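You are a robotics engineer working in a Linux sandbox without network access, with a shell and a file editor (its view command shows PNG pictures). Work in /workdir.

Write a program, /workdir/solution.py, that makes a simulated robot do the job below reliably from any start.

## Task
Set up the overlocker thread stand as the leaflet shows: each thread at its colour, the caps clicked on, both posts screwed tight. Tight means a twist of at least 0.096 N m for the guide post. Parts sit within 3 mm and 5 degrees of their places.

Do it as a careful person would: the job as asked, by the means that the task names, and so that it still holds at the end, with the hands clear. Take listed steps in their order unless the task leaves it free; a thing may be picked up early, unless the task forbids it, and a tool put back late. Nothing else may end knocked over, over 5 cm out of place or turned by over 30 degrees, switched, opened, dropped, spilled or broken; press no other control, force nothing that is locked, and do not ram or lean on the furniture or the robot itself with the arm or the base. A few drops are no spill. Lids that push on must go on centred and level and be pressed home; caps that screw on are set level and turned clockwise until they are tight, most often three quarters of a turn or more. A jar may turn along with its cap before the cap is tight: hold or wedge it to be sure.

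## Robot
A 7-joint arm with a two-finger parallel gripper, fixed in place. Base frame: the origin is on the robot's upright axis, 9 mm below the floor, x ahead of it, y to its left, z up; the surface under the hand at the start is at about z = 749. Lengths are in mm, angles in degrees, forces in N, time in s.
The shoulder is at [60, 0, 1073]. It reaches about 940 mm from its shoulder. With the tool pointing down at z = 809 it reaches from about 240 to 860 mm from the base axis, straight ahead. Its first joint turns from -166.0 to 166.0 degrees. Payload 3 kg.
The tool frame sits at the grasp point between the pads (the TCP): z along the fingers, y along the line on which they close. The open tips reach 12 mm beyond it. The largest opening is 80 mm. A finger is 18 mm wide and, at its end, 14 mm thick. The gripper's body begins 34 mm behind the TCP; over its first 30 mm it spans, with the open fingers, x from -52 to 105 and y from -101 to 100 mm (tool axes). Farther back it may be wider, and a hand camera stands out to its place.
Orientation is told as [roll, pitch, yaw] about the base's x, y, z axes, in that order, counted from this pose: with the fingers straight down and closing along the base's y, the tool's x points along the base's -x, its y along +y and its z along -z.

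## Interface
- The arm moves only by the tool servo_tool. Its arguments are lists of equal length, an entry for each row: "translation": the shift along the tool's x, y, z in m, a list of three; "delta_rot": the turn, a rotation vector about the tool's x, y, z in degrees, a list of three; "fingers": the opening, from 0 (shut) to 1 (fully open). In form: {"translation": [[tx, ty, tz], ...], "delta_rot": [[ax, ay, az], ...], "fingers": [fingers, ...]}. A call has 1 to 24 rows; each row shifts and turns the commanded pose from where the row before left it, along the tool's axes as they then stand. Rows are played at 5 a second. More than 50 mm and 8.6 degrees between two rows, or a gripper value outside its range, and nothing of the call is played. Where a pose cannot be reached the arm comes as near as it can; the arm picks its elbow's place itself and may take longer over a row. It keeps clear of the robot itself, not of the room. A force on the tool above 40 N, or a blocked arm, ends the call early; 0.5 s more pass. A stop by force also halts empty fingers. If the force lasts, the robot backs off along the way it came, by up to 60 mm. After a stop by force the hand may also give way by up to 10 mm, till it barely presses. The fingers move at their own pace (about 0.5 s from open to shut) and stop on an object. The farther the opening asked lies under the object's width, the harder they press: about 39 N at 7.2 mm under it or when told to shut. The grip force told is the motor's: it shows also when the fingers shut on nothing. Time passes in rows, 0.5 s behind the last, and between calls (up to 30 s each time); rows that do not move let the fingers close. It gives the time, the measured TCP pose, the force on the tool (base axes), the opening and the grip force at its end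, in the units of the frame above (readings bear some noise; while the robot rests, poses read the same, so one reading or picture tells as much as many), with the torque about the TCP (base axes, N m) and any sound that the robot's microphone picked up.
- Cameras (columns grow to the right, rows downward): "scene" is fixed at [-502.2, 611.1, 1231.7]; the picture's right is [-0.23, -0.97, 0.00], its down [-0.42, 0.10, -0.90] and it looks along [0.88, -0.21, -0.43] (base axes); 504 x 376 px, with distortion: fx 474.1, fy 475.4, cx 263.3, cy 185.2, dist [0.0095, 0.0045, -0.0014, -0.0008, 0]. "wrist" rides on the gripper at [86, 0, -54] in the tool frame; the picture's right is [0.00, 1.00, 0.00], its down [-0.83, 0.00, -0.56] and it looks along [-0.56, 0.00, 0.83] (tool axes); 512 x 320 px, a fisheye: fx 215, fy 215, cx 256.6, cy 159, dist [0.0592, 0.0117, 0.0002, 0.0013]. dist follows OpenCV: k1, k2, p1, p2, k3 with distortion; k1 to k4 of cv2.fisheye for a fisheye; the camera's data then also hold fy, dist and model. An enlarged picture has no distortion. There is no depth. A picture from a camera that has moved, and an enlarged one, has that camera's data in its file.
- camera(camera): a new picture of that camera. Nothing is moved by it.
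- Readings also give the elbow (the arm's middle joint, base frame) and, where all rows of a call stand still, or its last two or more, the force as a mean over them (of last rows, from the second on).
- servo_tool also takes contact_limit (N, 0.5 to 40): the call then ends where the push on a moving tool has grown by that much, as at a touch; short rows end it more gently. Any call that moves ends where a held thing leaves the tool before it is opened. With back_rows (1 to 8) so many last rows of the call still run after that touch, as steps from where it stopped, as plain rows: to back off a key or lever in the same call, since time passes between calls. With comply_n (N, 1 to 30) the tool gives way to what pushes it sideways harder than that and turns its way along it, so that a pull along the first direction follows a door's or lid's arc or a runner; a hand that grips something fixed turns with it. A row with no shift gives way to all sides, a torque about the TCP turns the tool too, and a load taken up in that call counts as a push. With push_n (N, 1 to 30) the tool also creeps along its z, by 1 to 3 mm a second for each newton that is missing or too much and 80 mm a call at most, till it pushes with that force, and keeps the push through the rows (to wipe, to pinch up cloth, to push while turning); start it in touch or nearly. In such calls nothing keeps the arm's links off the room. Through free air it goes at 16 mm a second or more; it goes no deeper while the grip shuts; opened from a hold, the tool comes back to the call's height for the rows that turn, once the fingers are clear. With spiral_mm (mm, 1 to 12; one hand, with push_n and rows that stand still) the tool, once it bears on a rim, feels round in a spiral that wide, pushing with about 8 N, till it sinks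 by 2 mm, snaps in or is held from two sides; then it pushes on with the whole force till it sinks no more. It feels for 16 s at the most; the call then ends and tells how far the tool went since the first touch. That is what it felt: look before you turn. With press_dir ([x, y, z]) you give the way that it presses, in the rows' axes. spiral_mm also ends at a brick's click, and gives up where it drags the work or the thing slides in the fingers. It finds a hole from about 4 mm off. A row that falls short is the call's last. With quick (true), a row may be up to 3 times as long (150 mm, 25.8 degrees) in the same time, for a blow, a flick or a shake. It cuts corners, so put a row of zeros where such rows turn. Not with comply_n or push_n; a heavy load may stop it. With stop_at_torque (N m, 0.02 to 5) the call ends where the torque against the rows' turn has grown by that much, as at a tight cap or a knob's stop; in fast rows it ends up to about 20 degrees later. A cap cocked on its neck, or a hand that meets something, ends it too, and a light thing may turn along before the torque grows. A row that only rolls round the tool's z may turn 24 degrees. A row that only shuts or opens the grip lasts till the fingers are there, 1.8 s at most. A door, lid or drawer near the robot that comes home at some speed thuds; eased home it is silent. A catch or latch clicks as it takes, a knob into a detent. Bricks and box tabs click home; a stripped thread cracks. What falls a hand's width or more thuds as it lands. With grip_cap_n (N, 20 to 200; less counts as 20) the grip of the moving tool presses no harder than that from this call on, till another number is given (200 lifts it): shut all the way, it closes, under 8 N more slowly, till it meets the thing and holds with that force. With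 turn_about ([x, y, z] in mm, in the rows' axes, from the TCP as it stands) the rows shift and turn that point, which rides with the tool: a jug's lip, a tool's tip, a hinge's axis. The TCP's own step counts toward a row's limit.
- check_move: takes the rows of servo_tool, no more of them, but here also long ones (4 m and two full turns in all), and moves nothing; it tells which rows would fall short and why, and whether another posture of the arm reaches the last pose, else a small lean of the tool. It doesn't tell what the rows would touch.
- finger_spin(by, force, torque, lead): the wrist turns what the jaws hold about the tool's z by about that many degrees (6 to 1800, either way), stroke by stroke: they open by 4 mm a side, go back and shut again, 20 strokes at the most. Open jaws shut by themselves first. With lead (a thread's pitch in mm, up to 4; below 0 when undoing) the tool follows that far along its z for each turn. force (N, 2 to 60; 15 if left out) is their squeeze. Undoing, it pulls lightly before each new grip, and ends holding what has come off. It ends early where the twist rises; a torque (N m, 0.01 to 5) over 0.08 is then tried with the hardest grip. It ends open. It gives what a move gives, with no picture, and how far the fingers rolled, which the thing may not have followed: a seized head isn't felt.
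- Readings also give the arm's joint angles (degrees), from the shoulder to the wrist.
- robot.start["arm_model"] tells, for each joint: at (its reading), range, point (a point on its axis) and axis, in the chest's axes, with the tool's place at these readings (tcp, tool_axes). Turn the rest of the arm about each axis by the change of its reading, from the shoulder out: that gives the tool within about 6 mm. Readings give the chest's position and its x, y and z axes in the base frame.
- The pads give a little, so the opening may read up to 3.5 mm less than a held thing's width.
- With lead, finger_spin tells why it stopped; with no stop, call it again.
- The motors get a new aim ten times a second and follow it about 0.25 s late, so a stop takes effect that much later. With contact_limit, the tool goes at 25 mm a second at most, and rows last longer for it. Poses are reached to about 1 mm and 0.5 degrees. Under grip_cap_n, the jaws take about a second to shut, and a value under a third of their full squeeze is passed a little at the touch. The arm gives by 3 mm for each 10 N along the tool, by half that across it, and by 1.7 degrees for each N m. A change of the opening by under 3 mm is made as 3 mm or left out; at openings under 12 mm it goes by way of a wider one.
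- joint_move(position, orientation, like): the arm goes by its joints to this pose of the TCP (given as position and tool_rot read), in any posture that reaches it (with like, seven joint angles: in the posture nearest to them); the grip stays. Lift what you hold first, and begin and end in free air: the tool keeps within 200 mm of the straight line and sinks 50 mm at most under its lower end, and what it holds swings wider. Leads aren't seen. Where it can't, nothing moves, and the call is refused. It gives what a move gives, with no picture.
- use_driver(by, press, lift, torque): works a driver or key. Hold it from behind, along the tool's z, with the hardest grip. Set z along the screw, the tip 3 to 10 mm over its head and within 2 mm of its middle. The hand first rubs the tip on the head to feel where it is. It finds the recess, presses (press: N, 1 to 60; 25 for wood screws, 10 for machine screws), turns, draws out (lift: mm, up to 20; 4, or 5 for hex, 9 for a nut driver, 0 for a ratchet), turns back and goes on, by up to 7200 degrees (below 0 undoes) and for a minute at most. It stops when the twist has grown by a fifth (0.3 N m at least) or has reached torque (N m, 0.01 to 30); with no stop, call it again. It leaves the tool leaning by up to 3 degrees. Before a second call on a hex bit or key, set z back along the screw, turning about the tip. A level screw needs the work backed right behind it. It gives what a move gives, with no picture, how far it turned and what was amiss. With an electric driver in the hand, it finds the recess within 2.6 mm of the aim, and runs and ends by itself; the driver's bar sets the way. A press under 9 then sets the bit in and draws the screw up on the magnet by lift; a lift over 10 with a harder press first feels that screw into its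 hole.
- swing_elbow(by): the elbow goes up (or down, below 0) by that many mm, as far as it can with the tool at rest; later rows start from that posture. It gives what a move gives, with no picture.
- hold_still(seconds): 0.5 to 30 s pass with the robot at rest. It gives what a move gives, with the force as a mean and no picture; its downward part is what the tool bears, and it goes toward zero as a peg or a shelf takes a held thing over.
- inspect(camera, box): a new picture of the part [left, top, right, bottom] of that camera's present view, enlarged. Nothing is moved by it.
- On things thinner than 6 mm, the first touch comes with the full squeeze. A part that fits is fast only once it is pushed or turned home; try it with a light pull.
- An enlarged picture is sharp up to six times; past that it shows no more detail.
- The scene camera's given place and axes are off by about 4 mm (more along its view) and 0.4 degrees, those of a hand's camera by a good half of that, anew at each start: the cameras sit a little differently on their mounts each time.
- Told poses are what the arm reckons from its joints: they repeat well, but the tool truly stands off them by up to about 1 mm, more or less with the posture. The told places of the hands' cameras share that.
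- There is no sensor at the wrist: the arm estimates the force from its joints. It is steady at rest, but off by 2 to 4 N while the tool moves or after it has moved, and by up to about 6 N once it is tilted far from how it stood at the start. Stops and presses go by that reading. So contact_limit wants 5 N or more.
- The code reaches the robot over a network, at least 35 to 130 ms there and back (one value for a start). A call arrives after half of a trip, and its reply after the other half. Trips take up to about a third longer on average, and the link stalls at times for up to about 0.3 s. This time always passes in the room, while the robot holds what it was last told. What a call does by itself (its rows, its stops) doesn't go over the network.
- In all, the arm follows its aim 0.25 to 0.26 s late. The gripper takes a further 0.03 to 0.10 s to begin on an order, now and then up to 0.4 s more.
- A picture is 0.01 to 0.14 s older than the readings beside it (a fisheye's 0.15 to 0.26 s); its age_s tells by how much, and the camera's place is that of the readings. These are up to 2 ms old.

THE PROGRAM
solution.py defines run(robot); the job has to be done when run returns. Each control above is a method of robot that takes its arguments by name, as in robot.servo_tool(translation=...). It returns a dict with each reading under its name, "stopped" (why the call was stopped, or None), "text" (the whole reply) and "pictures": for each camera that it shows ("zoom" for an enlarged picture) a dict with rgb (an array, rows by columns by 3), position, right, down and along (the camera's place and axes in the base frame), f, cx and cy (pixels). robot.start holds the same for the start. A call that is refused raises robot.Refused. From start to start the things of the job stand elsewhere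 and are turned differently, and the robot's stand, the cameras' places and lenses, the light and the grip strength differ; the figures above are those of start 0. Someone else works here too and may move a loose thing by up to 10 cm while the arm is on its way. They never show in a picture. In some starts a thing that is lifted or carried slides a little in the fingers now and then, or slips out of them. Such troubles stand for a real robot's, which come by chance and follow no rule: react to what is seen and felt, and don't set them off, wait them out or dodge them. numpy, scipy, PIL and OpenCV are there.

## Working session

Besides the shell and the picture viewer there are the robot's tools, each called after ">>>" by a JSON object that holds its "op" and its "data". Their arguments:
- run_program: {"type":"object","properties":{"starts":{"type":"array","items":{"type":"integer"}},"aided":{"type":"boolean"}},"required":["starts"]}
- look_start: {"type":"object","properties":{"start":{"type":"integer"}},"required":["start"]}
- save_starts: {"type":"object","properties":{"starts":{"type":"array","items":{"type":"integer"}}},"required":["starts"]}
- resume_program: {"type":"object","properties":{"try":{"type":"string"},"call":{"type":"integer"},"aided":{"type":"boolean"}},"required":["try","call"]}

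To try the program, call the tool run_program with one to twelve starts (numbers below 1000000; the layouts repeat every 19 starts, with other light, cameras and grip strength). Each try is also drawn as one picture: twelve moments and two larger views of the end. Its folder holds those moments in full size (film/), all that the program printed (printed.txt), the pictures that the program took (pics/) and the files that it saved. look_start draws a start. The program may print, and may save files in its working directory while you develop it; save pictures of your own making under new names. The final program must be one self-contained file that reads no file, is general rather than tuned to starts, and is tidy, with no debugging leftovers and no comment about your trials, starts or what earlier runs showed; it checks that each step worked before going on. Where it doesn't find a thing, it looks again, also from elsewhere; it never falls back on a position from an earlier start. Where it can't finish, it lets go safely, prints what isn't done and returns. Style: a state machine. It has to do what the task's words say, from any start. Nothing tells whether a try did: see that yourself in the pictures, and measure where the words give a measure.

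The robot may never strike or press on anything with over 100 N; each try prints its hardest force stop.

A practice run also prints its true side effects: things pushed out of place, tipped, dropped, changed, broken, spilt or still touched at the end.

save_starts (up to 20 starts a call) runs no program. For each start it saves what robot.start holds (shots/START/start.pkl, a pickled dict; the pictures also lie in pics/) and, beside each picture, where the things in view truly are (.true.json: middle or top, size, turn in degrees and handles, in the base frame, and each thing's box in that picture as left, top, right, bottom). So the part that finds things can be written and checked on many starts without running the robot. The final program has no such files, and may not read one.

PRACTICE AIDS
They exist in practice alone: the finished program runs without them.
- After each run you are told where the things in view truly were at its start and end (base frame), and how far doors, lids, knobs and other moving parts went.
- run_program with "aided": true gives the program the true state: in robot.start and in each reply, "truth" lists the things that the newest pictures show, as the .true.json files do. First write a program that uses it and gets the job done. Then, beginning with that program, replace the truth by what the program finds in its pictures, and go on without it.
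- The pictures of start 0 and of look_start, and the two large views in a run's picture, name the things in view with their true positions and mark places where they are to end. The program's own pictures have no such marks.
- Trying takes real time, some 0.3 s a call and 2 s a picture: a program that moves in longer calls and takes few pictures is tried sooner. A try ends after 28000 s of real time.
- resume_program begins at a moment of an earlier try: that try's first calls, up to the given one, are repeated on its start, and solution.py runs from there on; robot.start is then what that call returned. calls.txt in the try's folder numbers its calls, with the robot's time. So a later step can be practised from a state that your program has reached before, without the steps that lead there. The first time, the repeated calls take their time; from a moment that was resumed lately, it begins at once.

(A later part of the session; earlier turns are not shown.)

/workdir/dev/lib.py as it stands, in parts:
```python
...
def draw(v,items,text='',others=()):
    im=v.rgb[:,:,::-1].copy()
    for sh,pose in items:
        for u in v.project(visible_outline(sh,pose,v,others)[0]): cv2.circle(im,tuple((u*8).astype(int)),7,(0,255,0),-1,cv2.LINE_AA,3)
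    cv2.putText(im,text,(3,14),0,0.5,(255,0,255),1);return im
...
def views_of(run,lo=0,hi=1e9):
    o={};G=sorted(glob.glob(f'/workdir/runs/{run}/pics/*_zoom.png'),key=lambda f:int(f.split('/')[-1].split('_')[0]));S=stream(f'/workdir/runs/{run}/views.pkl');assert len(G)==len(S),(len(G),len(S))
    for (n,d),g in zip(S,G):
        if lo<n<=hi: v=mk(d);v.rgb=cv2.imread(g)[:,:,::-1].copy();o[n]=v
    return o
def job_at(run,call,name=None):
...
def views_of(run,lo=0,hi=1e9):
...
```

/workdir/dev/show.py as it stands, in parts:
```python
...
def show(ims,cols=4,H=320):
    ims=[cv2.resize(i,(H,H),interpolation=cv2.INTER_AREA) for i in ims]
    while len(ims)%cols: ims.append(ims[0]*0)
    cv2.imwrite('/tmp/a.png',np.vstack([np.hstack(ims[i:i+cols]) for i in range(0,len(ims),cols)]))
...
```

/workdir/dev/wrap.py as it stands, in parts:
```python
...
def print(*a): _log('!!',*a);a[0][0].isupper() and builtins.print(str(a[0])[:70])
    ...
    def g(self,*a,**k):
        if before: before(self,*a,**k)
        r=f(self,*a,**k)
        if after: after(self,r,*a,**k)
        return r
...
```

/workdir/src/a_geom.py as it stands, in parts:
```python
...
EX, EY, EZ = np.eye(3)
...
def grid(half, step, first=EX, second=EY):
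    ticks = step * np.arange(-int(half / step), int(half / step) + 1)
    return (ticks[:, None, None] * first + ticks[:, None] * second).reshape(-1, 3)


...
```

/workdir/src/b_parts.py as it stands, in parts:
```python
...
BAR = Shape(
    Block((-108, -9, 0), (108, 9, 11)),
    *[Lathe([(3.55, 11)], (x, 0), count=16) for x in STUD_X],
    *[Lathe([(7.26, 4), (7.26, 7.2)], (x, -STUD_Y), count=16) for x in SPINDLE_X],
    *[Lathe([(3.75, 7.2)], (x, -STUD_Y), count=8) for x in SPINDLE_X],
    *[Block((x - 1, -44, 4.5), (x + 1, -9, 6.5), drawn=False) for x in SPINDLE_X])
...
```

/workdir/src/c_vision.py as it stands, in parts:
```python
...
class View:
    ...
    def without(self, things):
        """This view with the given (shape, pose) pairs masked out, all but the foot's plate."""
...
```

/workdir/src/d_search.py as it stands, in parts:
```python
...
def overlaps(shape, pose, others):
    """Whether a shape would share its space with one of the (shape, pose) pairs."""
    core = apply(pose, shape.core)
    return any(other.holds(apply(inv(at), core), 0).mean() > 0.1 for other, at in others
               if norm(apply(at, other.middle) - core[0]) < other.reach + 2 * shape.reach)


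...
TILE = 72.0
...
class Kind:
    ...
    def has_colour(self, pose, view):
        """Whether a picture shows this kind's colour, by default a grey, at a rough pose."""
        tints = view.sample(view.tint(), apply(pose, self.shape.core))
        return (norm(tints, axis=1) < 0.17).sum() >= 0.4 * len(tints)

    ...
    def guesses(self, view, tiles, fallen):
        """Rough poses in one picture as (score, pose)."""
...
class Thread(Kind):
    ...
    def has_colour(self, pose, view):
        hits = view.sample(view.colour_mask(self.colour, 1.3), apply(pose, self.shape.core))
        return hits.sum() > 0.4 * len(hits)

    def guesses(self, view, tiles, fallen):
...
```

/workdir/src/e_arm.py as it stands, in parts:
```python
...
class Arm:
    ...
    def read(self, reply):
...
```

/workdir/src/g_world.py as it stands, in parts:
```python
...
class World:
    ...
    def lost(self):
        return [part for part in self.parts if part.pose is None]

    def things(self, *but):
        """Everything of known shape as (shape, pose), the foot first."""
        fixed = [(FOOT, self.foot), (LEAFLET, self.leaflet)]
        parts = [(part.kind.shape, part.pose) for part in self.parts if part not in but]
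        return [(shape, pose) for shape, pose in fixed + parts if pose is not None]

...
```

```bash
cd /workdir && cat src/c_vision.py; cat dev/t32.py dev/lib.py dev/t17.py dev/wrap.py dev/drop.py dev/sum2.sh; nproc
```

```text
# ---------------------------------------------------------------- pictures

GRAIN = np.float32(1 / 64)      # large maps are kept as small integers, in steps of this size


def colour_ratios(rgb):
    """The logarithms of red over green and of green over blue."""
    return -np.diff(np.log(rgb + 10.0))


class View:
    """A picture of the wrist camera, with the pose and opening of the hand that took it."""

    def __init__(self, picture, gap, mount, cast=None):
        self.rgb = np.asarray(picture["rgb"])
        self.f = picture["f"]
        self.centre = np.array([picture["cx"], picture["cy"]])
        self.fisheye = picture["dist"] if picture.get("model") == "fisheye" else None
        axes = np.array([picture["right"], picture["down"], picture["along"]]).T
        self.tool = frame(rot(rotvec(axes)), picture["position"]) @ inv(MOUNT)
        self.gap, self.cast = gap, cast
        self.cache = {}
        self.remount(mount)

    def remount(self, mount):
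        self.camera = self.tool @ mount
        self.eye = self.camera[:3, 3]
        self.cache.pop("open", None)

    def bend(self, theta):
        return theta * np.polyval([*self.fisheye[::-1], 1], theta ** 2)

    def project(self, points):
        local = (points - self.eye) @ self.camera[:3, :3]
        if self.fisheye is None:
            return self.centre + self.f * local[..., :2] / np.maximum(local[..., 2:], 1)
        theta = np.arctan2(norm(local[..., :2], axis=-1, keepdims=True), local[..., 2:])
        return self.centre + self.f * self.bend(theta) * unit(local[..., :2])

    def rays(self, pixels):
        flat = (pixels - self.centre) / self.f
        radius = norm(flat, axis=-1, keepdims=True)
        theta = np.arctan(radius)
        if self.fisheye is not None:
            table = np.linspace(0, 1.6, 200)
            theta = np.interp(radius, self.bend(table), table)
        local = np.concatenate([unit(flat) * np.sin(theta), np.cos(theta)], -1)
        return local @ self.camera[:3, :3].T

    def ground(self, pixels, height):
        """Where the rays through pixels meet a level plane."""
        rays = self.rays(pixels)
        return self.eye + rays * (height - self.eye[2]) / np.minimum(rays[..., 2:], -0.05)

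    def scale(self, point):
        """Pixels per mm at a point."""
        if self.fisheye is not None:
            return self.f / norm(point - self.eye)
        return self.f / max((point - self.eye) @ self.camera[:3, 2], 30)

    def pick(self, image, pixels):
        """Nearest values of an image of this view's size; zero outside it."""
        x, y = np.moveaxis(np.rint(pixels).astype(int), -1, 0)
        inside = (x >= 0) & (y >= 0) & (x < image.shape[1]) & (y < image.shape[0])
        values = image[y * inside, x * inside]
        return values * inside.reshape(inside.shape + (1,) * (image.ndim - 2))

    def open_mask(self):
        """The pixels that the hand does not hide."""
        if "open" not in self.cache:
            mask = np.zeros(self.rgb.shape[:2], np.uint8)
            mask[3:-3, 3:-3] = 1
            for low, high in hand_boxes(self.gap)[:7]:
                corners = apply(self.tool, list(itertools.product(*zip(low - 1, high + 1))))
                hull = cv2.convexHull(self.project(corners).astype(np.int32))
                cv2.fillConvexPoly(mask, hull, 0)
            self.cache["open"] = mask > 0
        return self.cache["open"]

    def without(self, things):
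        """This view with the given (shape, pose) pairs masked out, all but the foot's plate."""
        mask = self.open_mask().astype(np.uint8)
        for shape, pose in things:
            for solid in shape.solids[:-1] if shape is FOOT else shape.solids:
                points = apply(pose, np.vstack(list(solid.skin())))
                points = points[(points - self.eye) @ self.camera[:3, 2] > 20]
                if len(points):
                    cv2.fillConvexPoly(mask, cv2.convexHull(np.int32(self.project(points))), 0)
        view = copy.copy(self)
        view.cache = {"open": cv2.erode(mask, np.ones((5, 5))) > 0}
        return view

    def shows(self, points):
        """Which points are in the picture, beside the fingers or between them."""
        pixels, local = self.project(points), apply(inv(self.tool), points)
        between = ((np.abs(local[..., 1]) < self.gap / 2 - 0.3) & (norm(local, axis=-1) < 34)
                   & ((pixels > 3) & (pixels < np.array(self.rgb.shape[1::-1]) - 4)).all(-1))
        return self.pick(self.open_mask(), pixels) | between

    def gradients(self, blur):
        """The colour gradients along x and y, in steps of GRAIN."""
        if blur not in self.cache:
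            smooth = cv2.GaussianBlur(self.rgb.astype(np.float32), (0, 0), blur)
            gain = np.clip(150 / (cv2.blur(smooth.mean(2), (15, 15)) + 25), 1, 2)[..., None]
            gain *= np.hypot(blur, 1) / 32 / GRAIN
            self.cache[blur] = [np.int16(gain * cv2.Scharr(smooth, -1, dx, 1 - dx)) for dx in (1, 0)]
        return self.cache[blur]

    def tint(self):
        """Colour ratios less the camera's cast or, till that is known, that of all pale surfaces."""
        if "tint" not in self.cache:
            smooth = cv2.GaussianBlur(self.rgb.astype(np.float32), (0, 0), 0.8)
            tint, cast = colour_ratios(smooth), self.cast
            if cast is None:
                pale = (norm(tint, axis=2) < 0.3) & (smooth.min(2) > 70) & (smooth.min(2) < 245)
                cast = np.median(tint[pale], 0) if pale.sum() > 500 else 0
            self.cache["tint"] = tint - np.float32(cast)
        return self.cache["tint"]

    def sample(self, image, points):
        """The values of an image of this view's size at those of some points that it shows."""
        return self.pick(image, self.project(points[self.shows(points)]))

    def colour_mask(self, colour, gain=1.0):
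        u, v = np.moveaxis(gain * self.tint(), 2, 0)
        if colour == "yellow":
            return (v - u > 0.4) & (v > 0.5) & (u > -0.25)
        if colour == "green":
            return (u < -0.3) & (v > -0.05)
        if colour == "red":
            return (u - v > 0.5) & (u > 0.55)
        return (v < -0.25) & (u < 0.1) & (u + v < -0.45)

    def blobs(self, colour, height, gains=(1.0, 3.0)):
        """Strong or pale patches of a colour as (place on a level plane, apparent width in mm)."""
        for gain in gains:
            mask = (self.colour_mask(colour, gain) & self.open_mask()).astype(np.uint8)
            _, _, stats, centres = cv2.connectedComponentsWithStats(mask)
            for area, centre in zip(stats[1:, cv2.CC_STAT_AREA], centres[1:]):
                if area >= 20:
                    place = self.ground(centre, height)
                    yield place, 2 * np.sqrt(area / np.pi) / self.scale(place)


def hidden(points, eye, others, margin=0.7):
    """Which points lie behind any of the (shape, pose) pairs, as seen from eye."""
    result = np.zeros(len(points), bool)
    for shape, pose in others:
        local, origin = apply(inv(pose), points), apply(inv(pose), eye)
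        way = unit(origin - local)
        nearest = ((shape.middle - local) * way).sum(1)
        miss = norm(local + nearest[:, None] * way - shape.middle, axis=1)
        near = (miss < shape.reach + 1) & (nearest > -shape.reach) & ~result
        if near.any():
            along = np.maximum(nearest[near, None] + np.arange(-shape.reach, shape.reach, 5), 6)
            rays = local[near, None] + along[..., None] * way[near, None]
            result[near] = shape.holds(rays, margin).any(1) | shape.holds(local[near], -1.5)
    return result


def visible_outline(shape, pose, view, others=()):
    points, tangents = shape.outline(apply(inv(pose), view.eye))
    points, tangents = apply(pose, points), tangents @ pose[:3, :3].T
    seen = view.shows(points)
    seen[seen] = ~hidden(points[seen], view.eye, others, max(0.7, 1.5 / view.scale(pose[:3, 3])))
    return points[seen], tangents[seen], seen.mean()


def match_edges(view, points, tangents, reach):
    """Normals, offsets to the best edge within reach (pixels) and that edge's weight."""
    pixels = view.project(points)
    normals = unit(view.project(points + 0.1 * tangents) - pixels)[:, ::-1] * [1, -1]
    step = max(0.5, reach / 10)
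    offsets = step * np.arange(-np.ceil(reach / step) - 1, np.ceil(reach / step) + 2)
    samples = (pixels[:, None] + offsets[:, None] * normals[:, None]).astype(np.float32)
    gx, gy = (GRAIN * cv2.remap(g, samples, None, cv2.INTER_CUBIC)
              for g in view.gradients(1.0 if step < 1.5 else 2.0))
    nx, ny = normals.T[:, :, None, None]
    across, along = norm(gx * nx + gy * ny, axis=2), norm(gx * ny - gy * nx, axis=2)
    before, peak, after = across[:, :-2], across[:, 1:-1], across[:, 2:]
    strength = np.clip((peak - 1.5 * along[:, 1:-1] - 1) / 4, 0, 1)
    strength *= (peak >= before) & (peak > after)
    merit = strength * peak ** 0.25 * np.exp(-(offsets[1:-1] / reach) ** 2)
    best = np.arange(len(points)), merit.argmax(1)
    fine = 0.5 * (before - after)[best] / np.minimum((before + after - 2 * peak)[best], -1e-6)
    return normals, offsets[1:-1][best[1]] + step * np.clip(fine, -1, 1), strength[best]


def motion_rows(view, points, normals, pivot):
    """How far points move along their normals for each shift and turn of the pivot frame."""
    arms = points - pivot[:3, 3]
    moves = [*pivot[:3, :3].T, *(np.radians(np.cross(axis, arms)) for axis in pivot[:3, :3].T)]
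    pixels = view.project(points)
    return np.stack([((view.project(points + 0.01 * move) - pixels) * normals).sum(1) * 100
                     for move in moves], 1)


def edge_terms(shape, pose, view, outline, reach):
    """Weighted edge misfits of an outline given in the thing's frame, within reach mm."""
    points, tangents = apply(pose, outline[0]), outline[1] @ pose[:3, :3].T
    pixels = max(reach * view.scale(apply(pose, shape.middle)), 1.5)
    normals, misfit, strength = match_edges(view, points, tangents, pixels)
    spread = pixels / 3
    return points, normals, misfit, np.sqrt(strength / (spread ** 2 + misfit ** 2))


def own_outlines(shape, pose, views, others):
    for view in views:
        points, tangents, _ = visible_outline(shape, pose, view, others)
        if len(points) > 5:
            yield view, (apply(inv(pose), points), tangents @ pose[:3, :3])


LOOSE = (10, 10, 4, 15, 15, 15)
COARSE = (4, 3, 2, 1.2, 0.7)
FINE = (1.5, 0.9, 0.6)
FINEST = (1.2, 0.7, 0.5, 0.3)


def fit(shape, pose, views, reaches=COARSE, slack=LOOSE, others=(), pivot=None):
    """Moves a shape onto the pictures' edges; slack is its freedom along and about pivot."""
    pivot = shift(apply(pose, shape.middle)) if pivot is None else pivot
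    start, moved, stiffness = inv(pivot) @ pose, np.zeros(6), 2 / np.array(slack)
    for reach in reaches:
        outlines = list(own_outlines(shape, pose, views, others))
        for _ in range(3):
            rows, sides = [np.diag(stiffness)], [-stiffness * moved]
            for view, outline in outlines:
                points, normals, misfit, weight = edge_terms(shape, pose, view, outline, reach)
                centre = pivot @ shift(moved[:3])
                rows.append(motion_rows(view, points, normals, centre) * weight[:, None])
                sides.append(misfit * weight)
            moved += np.linalg.lstsq(np.vstack(rows), np.concatenate(sides), rcond=None)[0]
            pose = pivot @ frame(rot(moved[3:]), moved[:3]) @ start
    return pose


def support(shape, pose, views, others=(), least=0.25):
    """The share of a shape's visible outline that lies on edges; 0 if too little is in view."""
    hits = []
    for view in views:
        points, tangents, share = visible_outline(shape, pose, view, others)
        if share >= least:
            reach = max(0.45 * view.scale(apply(pose, shape.middle)), 1.0)
            hits.append(np.minimum(2 * match_edges(view, points, tangents, reach)[2], 1))
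    return float(np.concatenate(hits).mean()) if hits else 0.0


def calibrate(mount, foot, views):
    """The camera mount and foot pose that best agree with the foot as fitted in each view."""
    marks = np.array([(x, y, z) for x in (-99, 99) for y, z in ((-42, 0), (51, 0), (0, 80))])
    seen = [(view.tool, apply(inv(view.camera) @ pose, marks)) for view, pose in views]

    def poses(x):
        return mount @ frame(rot(x[3:6]), x[:3]), foot @ frame(rot(x[9:]), x[6:9])

    def misfit(x):
        camera, stand = poses(x)
        gaps = [apply(tool @ camera, local) - apply(stand, marks) for tool, local in seen]
        return np.concatenate([np.ravel(gaps), 0.03 * x[:3], 0.3 * x[3:6]])

    result = least_squares(misfit, np.zeros(12), loss="soft_l1", f_scale=0.3)
    return (*poses(result.x), float(np.median(np.abs(result.fun[:-6]))))


def colour_rows(view, height):
    """Level frames of rows of small patches in the kit's colour order, x from yellow to blue."""
    spots = [[place for place, width in view.blobs(colour, height) if 5 < width < 26]
             for colour in COLOURS]
    found = []
    for i, j in itertools.combinations(range(4), 2):
        for a, b in itertools.product(spots[i], spots[j]):
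            pitch = (b - a) / (j - i)
            if abs(norm(pitch) - 66) > 7:
                continue
            count = sum(any(norm(a + (k - i) * pitch - c) < 7 for c in spots[k]) for k in range(4))
            middle = a + (1.5 - i) * pitch
            found.append((count + 0.1 * (j - i), frame(rot(bearing(pitch) * EZ), middle),
                          66 / norm(pitch)))
    rows = []
    for count, row, stretch in sorted(found, key=lambda item: -item[0]):
        if all(norm(row[:3, 3] - other[:3, 3]) > 15 for _, other, _ in rows):
            rows.append((int(count), row, stretch))
    return rows


def stereo_points(first, second):
    """Points in the room from the corners that two pictures, taken side by side, share."""
    greys = [cv2.GaussianBlur(np.log(view.rgb.mean(2, dtype=np.float32) + 10), (0, 0), 0.8)
             for view in (first, second)]
    a, b = (np.clip(128 + 250 * (grey - cv2.GaussianBlur(grey, (0, 0), 12)), 0, 255).astype(np.uint8)
            for grey in greys)
    inner = cv2.erode(first.open_mask().astype(np.uint8), np.ones((21, 21)))
    here = cv2.goodFeaturesToTrack(a, 1200, 0.01, 5, mask=inner)
    if here is None:
        return np.zeros((0, 3))
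    there, found, _ = cv2.calcOpticalFlowPyrLK(a, b, here, None, winSize=(15, 15), maxLevel=4)
    back, _, _ = cv2.calcOpticalFlowPyrLK(b, a, there, None, winSize=(15, 15), maxLevel=4)
    u, v = first.rays(here[:, 0]), second.rays(there[:, 0])
    base, normal = second.eye - first.eye, np.cross(u, v)
    depth = (np.cross(base, v) * normal).sum(1) / np.maximum((normal ** 2).sum(1), 1e-9)
    good = ((found[:, 0] > 0) & (norm(back - here, axis=2)[:, 0] < 0.3) & (depth > 100)
            & (np.abs((unit(np.cross(base, u)) * v).sum(1)) * first.f < 1.5))
    return (first.eye + depth[:, None] * u)[good]
__name__='x';exec(open('dev/show.py').read());exec(open('dev/t27.py').read())
ims=[]
for run,c in (('025_start38',1098),('025_start41',997),('023_start23',1026),('019_start11',863)):
    j=job_at(run,c,'search');w=j.world;V=list(views_of(run,c,c+20).values())[:3];p=w.lost()[0];t=time.time();w.find_lost(V,w.top)
    if p.pose is None: print(run,'none',time.time()-t);continue
    print(run,p.pose[:3,3],p.pose[2,:2],support(BAR,p.pose,V,w.things(p)),time.time()-t,[round(m.cost) for m in j.planner(p).picks(p.kind,p.pose)],flush=True)
    ims.append(draw(V[0],[(BAR,p.pose)]))
show(ims)
import glob,pickle,json,sys,time
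for f in sorted(glob.glob('/workdir/src/[a-z]_*.py')): exec(compile(open(f).read(),f,'exec'))
sys.path.insert(0,'/workdir')
from mont import mont
cv2.setNumThreads(1)
np.set_printoptions(precision=2,suppress=True,linewidth=170)
def mk(d):
    v=View.__new__(View);v.__dict__=dict(d);v.cache={};return v
def survey(s):
    d=pickle.load(open(glob.glob(f'/workdir/runs/0*_start{s}/survey.pkl')[0],'rb'))
    d['survey']=[mk(v) for v in d['survey']];d['cal']=[(mk(v),p) for v,p in d['cal']]
    if 'truth' not in d:
        d['truth']=json.load(open(f'/workdir/shots/{s}/pics/000_scene.true.json'))['things'];d['start']=pickle.load(open(f'/workdir/shots/{s}/start.pkl','rb'))
    return d
def draw(v,items,text='',others=()):
    im=v.rgb[:,:,::-1].copy()
    for sh,pose in items:
        for u in v.project(visible_outline(sh,pose,v,others)[0]): cv2.circle(im,tuple((u*8).astype(int)),7,(0,255,0),-1,cv2.LINE_AA,3)
    cv2.putText(im,text,(3,14),0,0.5,(255,0,255),1);return im
SS=[0,1,3,5,6,8,9,10,11,13,15]
S2=[21,23,26,27,29,31,33,34,35,36,37]
def stream(f):
    F=open(f,'rb');o=[]
    try:
        while 1:o.append(pickle.load(F))
    except EOFError: return o
def views_of(run,lo=0,hi=1e9):
    o={};G=sorted(glob.glob(f'/workdir/runs/{run}/pics/*_zoom.png'),key=lambda f:int(f.split('/')[-1].split('_')[0]));S=stream(f'/workdir/runs/{run}/views.pkl');assert len(G)==len(S),(len(G),len(S))
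    for (n,d),g in zip(S,G):
        if lo<n<=hi: v=mk(d);v.rgb=cv2.imread(g)[:,:,::-1].copy();o[n]=v
    return o
def job_at(run,call,name=None):
    class R: start=pickle.load(open(f'/workdir/runs/{run}/start.pkl','rb'));Refused=KeyError
    n,d=[x for x in stream(f'/workdir/runs/{run}/states.pkl') if x[1]['call']>=call and name in (None,x[0])][0]
    j=Job(R);w=j.world
    for k in 'foot table leaflet clutter spots'.split(): setattr(w,k,d[k])
    j.arm.mount=d['mount'];j.arm.pose=d['tool']
    for p,(pose,s) in zip(w.parts,d['parts']):
        p.pose=pose
        if s is not None: w.seats[s].fill(p)
    for s,(f,dn) in zip(w.seats,d['seats']): s.fast,s.done=f,dn
    j.part=None if d['part'] is None else w.parts[d['part']];j.seat=None if d['seat'] is None else w.seats[d['seat']]
    j.grasp=d['grasp'] and Grasp(*d['grasp'])
    if 'zone' in d: w.zone=Zone.__new__(Zone);w.zone.bounds=d['zone']
    elif w.spots: w.zone=Zone((j.model.shoulder,330),(np.vstack([apply(p,s.skin[::9]) for s,p in w.things() if s is not LEAFLET]),140),(w.spots[0],40))
    if w.spots: w.top=Zone((np.vstack([apply(p,s.skin[::9]) for s,p in w.things() if s is not LEAFLET]),TILE),(w.spots[0],TILE))
    return j
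_CAST={}
_views_of=views_of
def views_of(run,lo=0,hi=1e9):
    if run not in _CAST:
        d=[d for n,d in stream(f'/workdir/runs/{run}/states.pkl') if n=='survey']
        _CAST[run]=np.median(colour_ratios(np.vstack([v.sample(v.rgb,apply(d[0]['foot'],grid(50,10,2*EX))) for v in _views_of(run,0,d[0]['call']).values()])),0) if d else None
    V=_views_of(run,lo,hi)
    for v in V.values():
        if getattr(v,'cast',None) is None: v.cast=_CAST[run]
    return V
# survey regression: compare with the poses found in the run
exec(open('/workdir/dev/lib.py').read())
for run in sys.argv[1:]:
    S=stream(f'/workdir/runs/{run}/states.pkl');i=[n for n,d in S].index('survey')
    j=job_at(run,0,'survey');w=j.world;after=S[i+1][1];w.leaflet=after['leaflet'];w.top=None
    V=list(views_of(run,S[i][1]['call'],after['call']).values())[::2];t=time.time()
    sc=[];_d=detect
    def detect(*a):
        r=_d(*a);sc.extend(s for s,_ in r);return r
    w.find_lost(V,Zone((j.model.shoulder,1100)),False);detect=_d
    bad=[]
    for p in w.parts:
        ref=[q for (q,_),o in zip(after['parts'],w.parts) if o.kind is p.kind and q is not None]
        if p.pose is None: bad.append(p.kind.name+' missing')
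        elif min([norm((q-p.pose)[:3,3]) for q in ref],default=99)>6: bad.append(f'{p.kind.name} {p.pose[:3,3]}')
    print(run,bad,'ref missing',sum(q is None for q,_ in after['parts']),np.sort(sc)[:3],f'{time.time()-t:.0f}s',flush=True)


# ======== development logging
import pickle,time,builtins,traceback
np.set_printoptions(suppress=True,precision=1,linewidth=200)
_F=open('trace.txt','w');_N=[0];_T0=time.time();_J=[]
def _log(*a): builtins.print(*a,file=_F,flush=True)
def print(*a): _log('!!',*a);a[0][0].isupper() and builtins.print(str(a[0])[:70])
def _wrap(cls,name,after=None,before=None):
    f=getattr(cls,name)
    def g(self,*a,**k):
        if before: before(self,*a,**k)
        r=f(self,*a,**k)
        if after: after(self,r,*a,**k)
        return r
    g.__name__=name;setattr(cls,name,g)
def _ps(p): return 'None' if p is None else f'{p[:3,3]} t{angle(p[:3,2],EZ):.1f}'
def _snapshot(j):
    w=j.world
    return dict(zone=w.zone and w.zone.bounds,foot=w.foot,table=w.table,leaflet=w.leaflet,clutter=w.clutter,spots=w.spots,mount=j.arm.mount,cast=j.arm.cast,top=w.top and w.top.bounds,parts=[(p.pose,w.seats.index(p.seat) if p.seat else None) for p in w.parts],seats=[(s.fast,s.done) for s in w.seats],part=w.parts.index(j.part) if j.part else None,seat=w.seats.index(j.seat) if j.seat else None,grasp=tuple(j.grasp) if j.grasp else None,tool=j.arm.pose,call=_N[0])
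_S=open('states.pkl','wb');_V=open('views.pkl','wb')
for _n in 'find_foot calibrate survey search refind_foot choose look pick make_room coax set_down carry insert verify press screw recover review leave'.split():
    _wrap(Job,_n,before=lambda j,_n=_n:(_log(f'{_n.upper()} c{_N[0]} t{j.arm.t:.0f} r{time.time()-_T0:.0f}',j.part.kind.name if j.part else '',j.world.seats.index(j.seat) if j.seat else '',[p.kind.name for p in j.world.lost()] if _n=='search' else ''),pickle.dump((_n,_snapshot(j)),_S),_S.flush()))
_wrap(Arm,'read',after=lambda a,r,reply:(setattr(a,'t',reply['time']),setattr(a,'joints',np.array(reply['joint angles'])),reply.get('heard') and _log('   heard',reply['heard'])))
_wrap(Arm,'inspect',after=lambda a,v,*x,**k:(pickle.dump((_N[0],{k:x for k,x in v.__dict__.items() if k not in('cache','rgb')}),_V),_V.flush()))
_wrap(Arm,'probe',after=lambda a,r,p,*x,**k:_log('   probe',r,'left',(a.pose-p)[:3,3],'F',a.force))
_wrap(Arm,'spin',after=lambda a,r,*x,**k:_log('   spin',r,a.pose[:3,3],a.force))
_wrap(Job,'close_on',before=lambda j,m:_log('   grasp',_ps(j.part.pose),f'cost {m.cost:.0f} pitch {m.grasp.pitch} w {m.grasp.width:.1f}',j.model.split(m.tool)),after=lambda j,r,m:_log('   gap',j.arm.gap,j.grasp.held[:3,3]))
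_wrap(Job,'track_held',before=lambda j,**k:_J.append(j.grasp.held),after=lambda j,r,**k:_log(f'   held s{max(_SUP[-5:][-2:]):.2f} moved {norm((_J[-1]-j.grasp.held)[:3,3]):.1f}',j.grasp.held[:3,3],j.grasp.held[:3,2]*57.3,j.arm.gap))
_wrap(Job,'track_foot',before=lambda j,*a:_J.append(j.world.foot),after=lambda j,r,*a:_log(f'   foot s{_SUP[-1]:.2f}',(j.world.foot-_J[-1])[:3,3],f'{rotvec(inv(_J[-1])@j.world.foot)[2]:.2f}'))
_wrap(World,'rise_on',after=lambda w,r,s,v:_log(f'   rise {s.kind.name} s{_SUP[-1]:.2f}',r if r is None else round(r,1),_ps(inv(w.foot@s.local)@_LP[0])))
_wrap(Part,'lose',before=lambda p:_log('   LOSE',p.kind.name,_ps(p.pose),np.array(_SUP[-4:])*100))
_wrap(Arm,'lift_elbow',before=lambda a:_J.append((_N[0],a.joints,a.t,a.pose)),after=lambda a,r:_N[0]>_J[-1][0] and _log('   elbow',_J[-1][1][:3],a.joints[:3],f'{a.t-_J[-1][2]:.1f}s {apart(a.pose,_J[-1][3]):.1f}'))
_wrap(Arm,'nudge',after=lambda a,r,o:_log('   nudge',o,a.pose[2,3],a.force,r or ''))
_wrap(Arm,'play',after=lambda a,r,*x,**k:r and ('contact_limit' not in k or '40' in r) and _log('   STOP',r,a.force))
_wrap(Job,'rise',after=lambda j,r:r>j.part.kind.entry-6.8 and _log('   tip',((j.arm.pose@j.grasp.held-j.home(j.seat)@shift(r*EZ))[:3,3]@j.arm.pose[:3,:3])[:2],round(r-j.part.kind.entry,1),j.part.kind.name))
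_wrap(Arm,'unwind',before=lambda a,p:_log('   UNWIND',a.joints,a.pose[:3,3]),after=lambda a,r,p:_log('   unwound',a.joints))
def _tr(j,r,*a,**k):
    q=j.model.solve([j.arm.pose])[0][0]
    if np.abs(q-j.arm.joints)[4:].max()>25: _log('   POSTURE',j.arm.joints,q)
_wrap(Job,'travel',after=_tr)
_SUP=[];_LP=[0];_support=support
def support(sh,p,*a,**k): _SUP.append(_support(sh,p,*a,**k));_LP[0]=p;return _SUP[-1]
_detect=detect
def detect(kind,*a,**k):
    r=_detect(kind,*a,**k);_log('   detect',kind.name,a[-1],[f'{s:.2f} '+_ps(p) for s,p in r]);return r
class _R:
    def __init__(s,r): s.r=r;s.start=r.start;s.Refused=r.Refused
    def __getattr__(s,n):
        def f(**k): _N[0]+=1;return getattr(s.r,n)(**k)
        return f
def run(robot):
    pickle.dump(robot.start,open('start.pkl','wb'))
    try: Job(_R(robot)).run()
    except Exception: _log(traceback.format_exc());raise
    import resource;_log('rss',resource.getrusage(resource.RUSAGE_SELF).ru_maxrss//1024,'cpu',time.process_time())

# ======== development: drop parts in the middle of a carry
_DROP=[None];_ARMED=[0];_rng=[0]
_carry=Job.carry;_play=Arm.play
def _c(j):
    if _DROP[0] is None:
        _rng[0]=r=np.random.default_rng(int(abs(j.robot.start['position'][0])*10)+int(j.world.foot[0,3]*1000))
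        _DROP[0]={int(r.integers(0,4)),int(r.integers(4,8)),int(r.integers(8,10)),int(r.integers(10,12)),int(r.integers(12,14)),14}
    i=j.world.seats.index(j.seat)
    if i in _DROP[0]: _DROP[0].discard(i);_ARMED[0]=1
    return _carry(j)
_c.__name__='carry';Job.carry=_c
def _p(a,poses,**k):
    if _ARMED[0] and len(poses)>6:
        _ARMED[0]=0;n=int(_rng[0].integers(1,len(poses)-2))
        _play(a,poses[:n]);a.opening=min(a.gap+14,80);_play(a,poses[n:n+2]+[poses[n+1]]*2);a.opening=0;_play(a,[a.pose]*3)
        raise Setback(f'test drop at {n}/{len(poses)}')
    return _play(a,poses,**k)
Arm.play=_p
sh /workdir/dev/sum.sh $1 ${2:-90} | awk '{k=$0; sub(/^[0-9]+:/,"",k); if(k!=p) print; else printf "+"; p=k}'
2
```

```bash
cd /workdir && cat dev/show.py dev/t27.py | head -60; cat > dev/t33.py <<'E'
__name__='x';exec(open('dev/show.py').read());exec(open('dev/t27.py').read())
ims=[]
for run,c in (('025_start38',1098),('025_start41',997)):
    j=job_at(run,c,'search');w=j.world;V=list(views_of(run,c,c+20).values())[:3];p=w.lost()[0]
    tiles = grid(1200, TILE) + w.table * EZ
    for v in V:
        G=sorted(p.kind.guesses(v.without(w.things()),tiles,True),key=lambda g:-g[0])
        print(run,len(G),[(round(s,2),q[:3,3].round(),q[2,:2].round(2),overlaps(BAR,q,w.things()[1:]),p.kind.has_colour(q,v)) for s,q in G[:3]])
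        ims.append(draw(v,[(BAR,G[0][1])] if G else []))
show(ims)
E
python3 dev/t33.py
```

```text
exec(open('dev/lib.py').read())
def show(ims,cols=4,H=320):
    ims=[cv2.resize(i,(H,H),interpolation=cv2.INTER_AREA) for i in ims]
    while len(ims)%cols: ims.append(ims[0]*0)
    cv2.imwrite('/tmp/a.png',np.vstack([np.hstack(ims[i:i+cols]) for i in range(0,len(ims),cols)]))
if __name__=='__main__':
    run=sys.argv[1];ims=[]
    for r in sys.argv[2:]:
        lo,hi=map(int,r.split('-'));V=views_of(run,lo,hi)
        ims+=[draw(V[k],[],str(k)) for k in sorted(V)]
    show(ims)
exec(open('dev/lib.py').read())
def chain(j,pose,n=16):
    p=j.part;pl=j.planner(p);o='';j.world.shunned=[]
    for _ in range(n):
        if pl.picks(p.kind,pose): return o+' ok'
        r=pl.way_out(p.kind,pose)
        if not r: return o+' STUCK'
        j.world.shunned.append(r[0].tool)
        o+=f' {(bearing(r[1])-bearing(pose[:3,2]))%360:.0f}:{r[0].cost:.0f}';pose=shift(20*r[1])@pose
    return o+' LONG'
if __name__=='__main__':
  for run,c in (('025_start54',774),('023_start34',908),('023_start34',923)):
    j=job_at(run,c,'coax');t=time.time();print(chain(j,j.part.pose),f'{time.time()-t:.0f}s',flush=True)
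025_start38 108 [(np.float64(0.29), array([381., 437., 797.]), array([0.  , 0.34]), True, np.False_), (np.float64(0.29), array([382., 434., 806.]), array([0. , 0.5]), True, np.False_), (np.float64(0.28), array([380., 438., 788.]), array([0.  , 0.17]), True, np.True_)]
025_start38 60 [(np.float64(0.25), array([385., 413., 837.]), array([0.  , 0.34]), False, np.False_), (np.float64(0.25), array([374., 411., 826.]), array([0. , 0.5]), True, np.False_), (np.float64(0.25), array([387., 412., 811.]), array([ 0.  , -0.17]), True, np.True_)]
025_start38 100 [(np.float64(0.26), array([390., 425., 846.]), array([0. , 0.5]), False, np.False_), (np.float64(0.25), array([376., 410., 826.]), array([0. , 0.5]), False, np.False_), (np.float64(0.23), array([416., 389., 798.]), array([ 0.  , -0.87]), False, np.True_)]
025_start41 58 [(np.float64(0.42), array([482., 298., 773.]), array([0.  , 0.17]), True, np.True_), (np.float64(0.4), array([483., 294., 790.]), array([0. , 0.5]), True, np.True_), (np.float64(0.39), array([482., 297., 782.]), array([0.  , 0.34]), True, np.True_)]
025_start41 121 [(np.float64(0.28), array([525., 272., 859.]), array([ 0. , -0.5]), False, np.True_), (np.float64(0.26), array([480., 293., 764.]), array([0., 0.]), False, np.True_), (np.float64(0.26), array([480., 291., 773.]), array([0.  , 0.17]), True, np.True_)]
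025_start41 168 [(np.float64(0.38), array([481., 295., 782.]), array([0.  , 0.34]), True, np.True_), (np.float64(0.36), array([482., 293., 790.]), array([0. , 0.5]), True, np.False_), (np.float64(0.34), array([475., 293., 783.]), array([0. , 0.5]), True, np.False_)]
```

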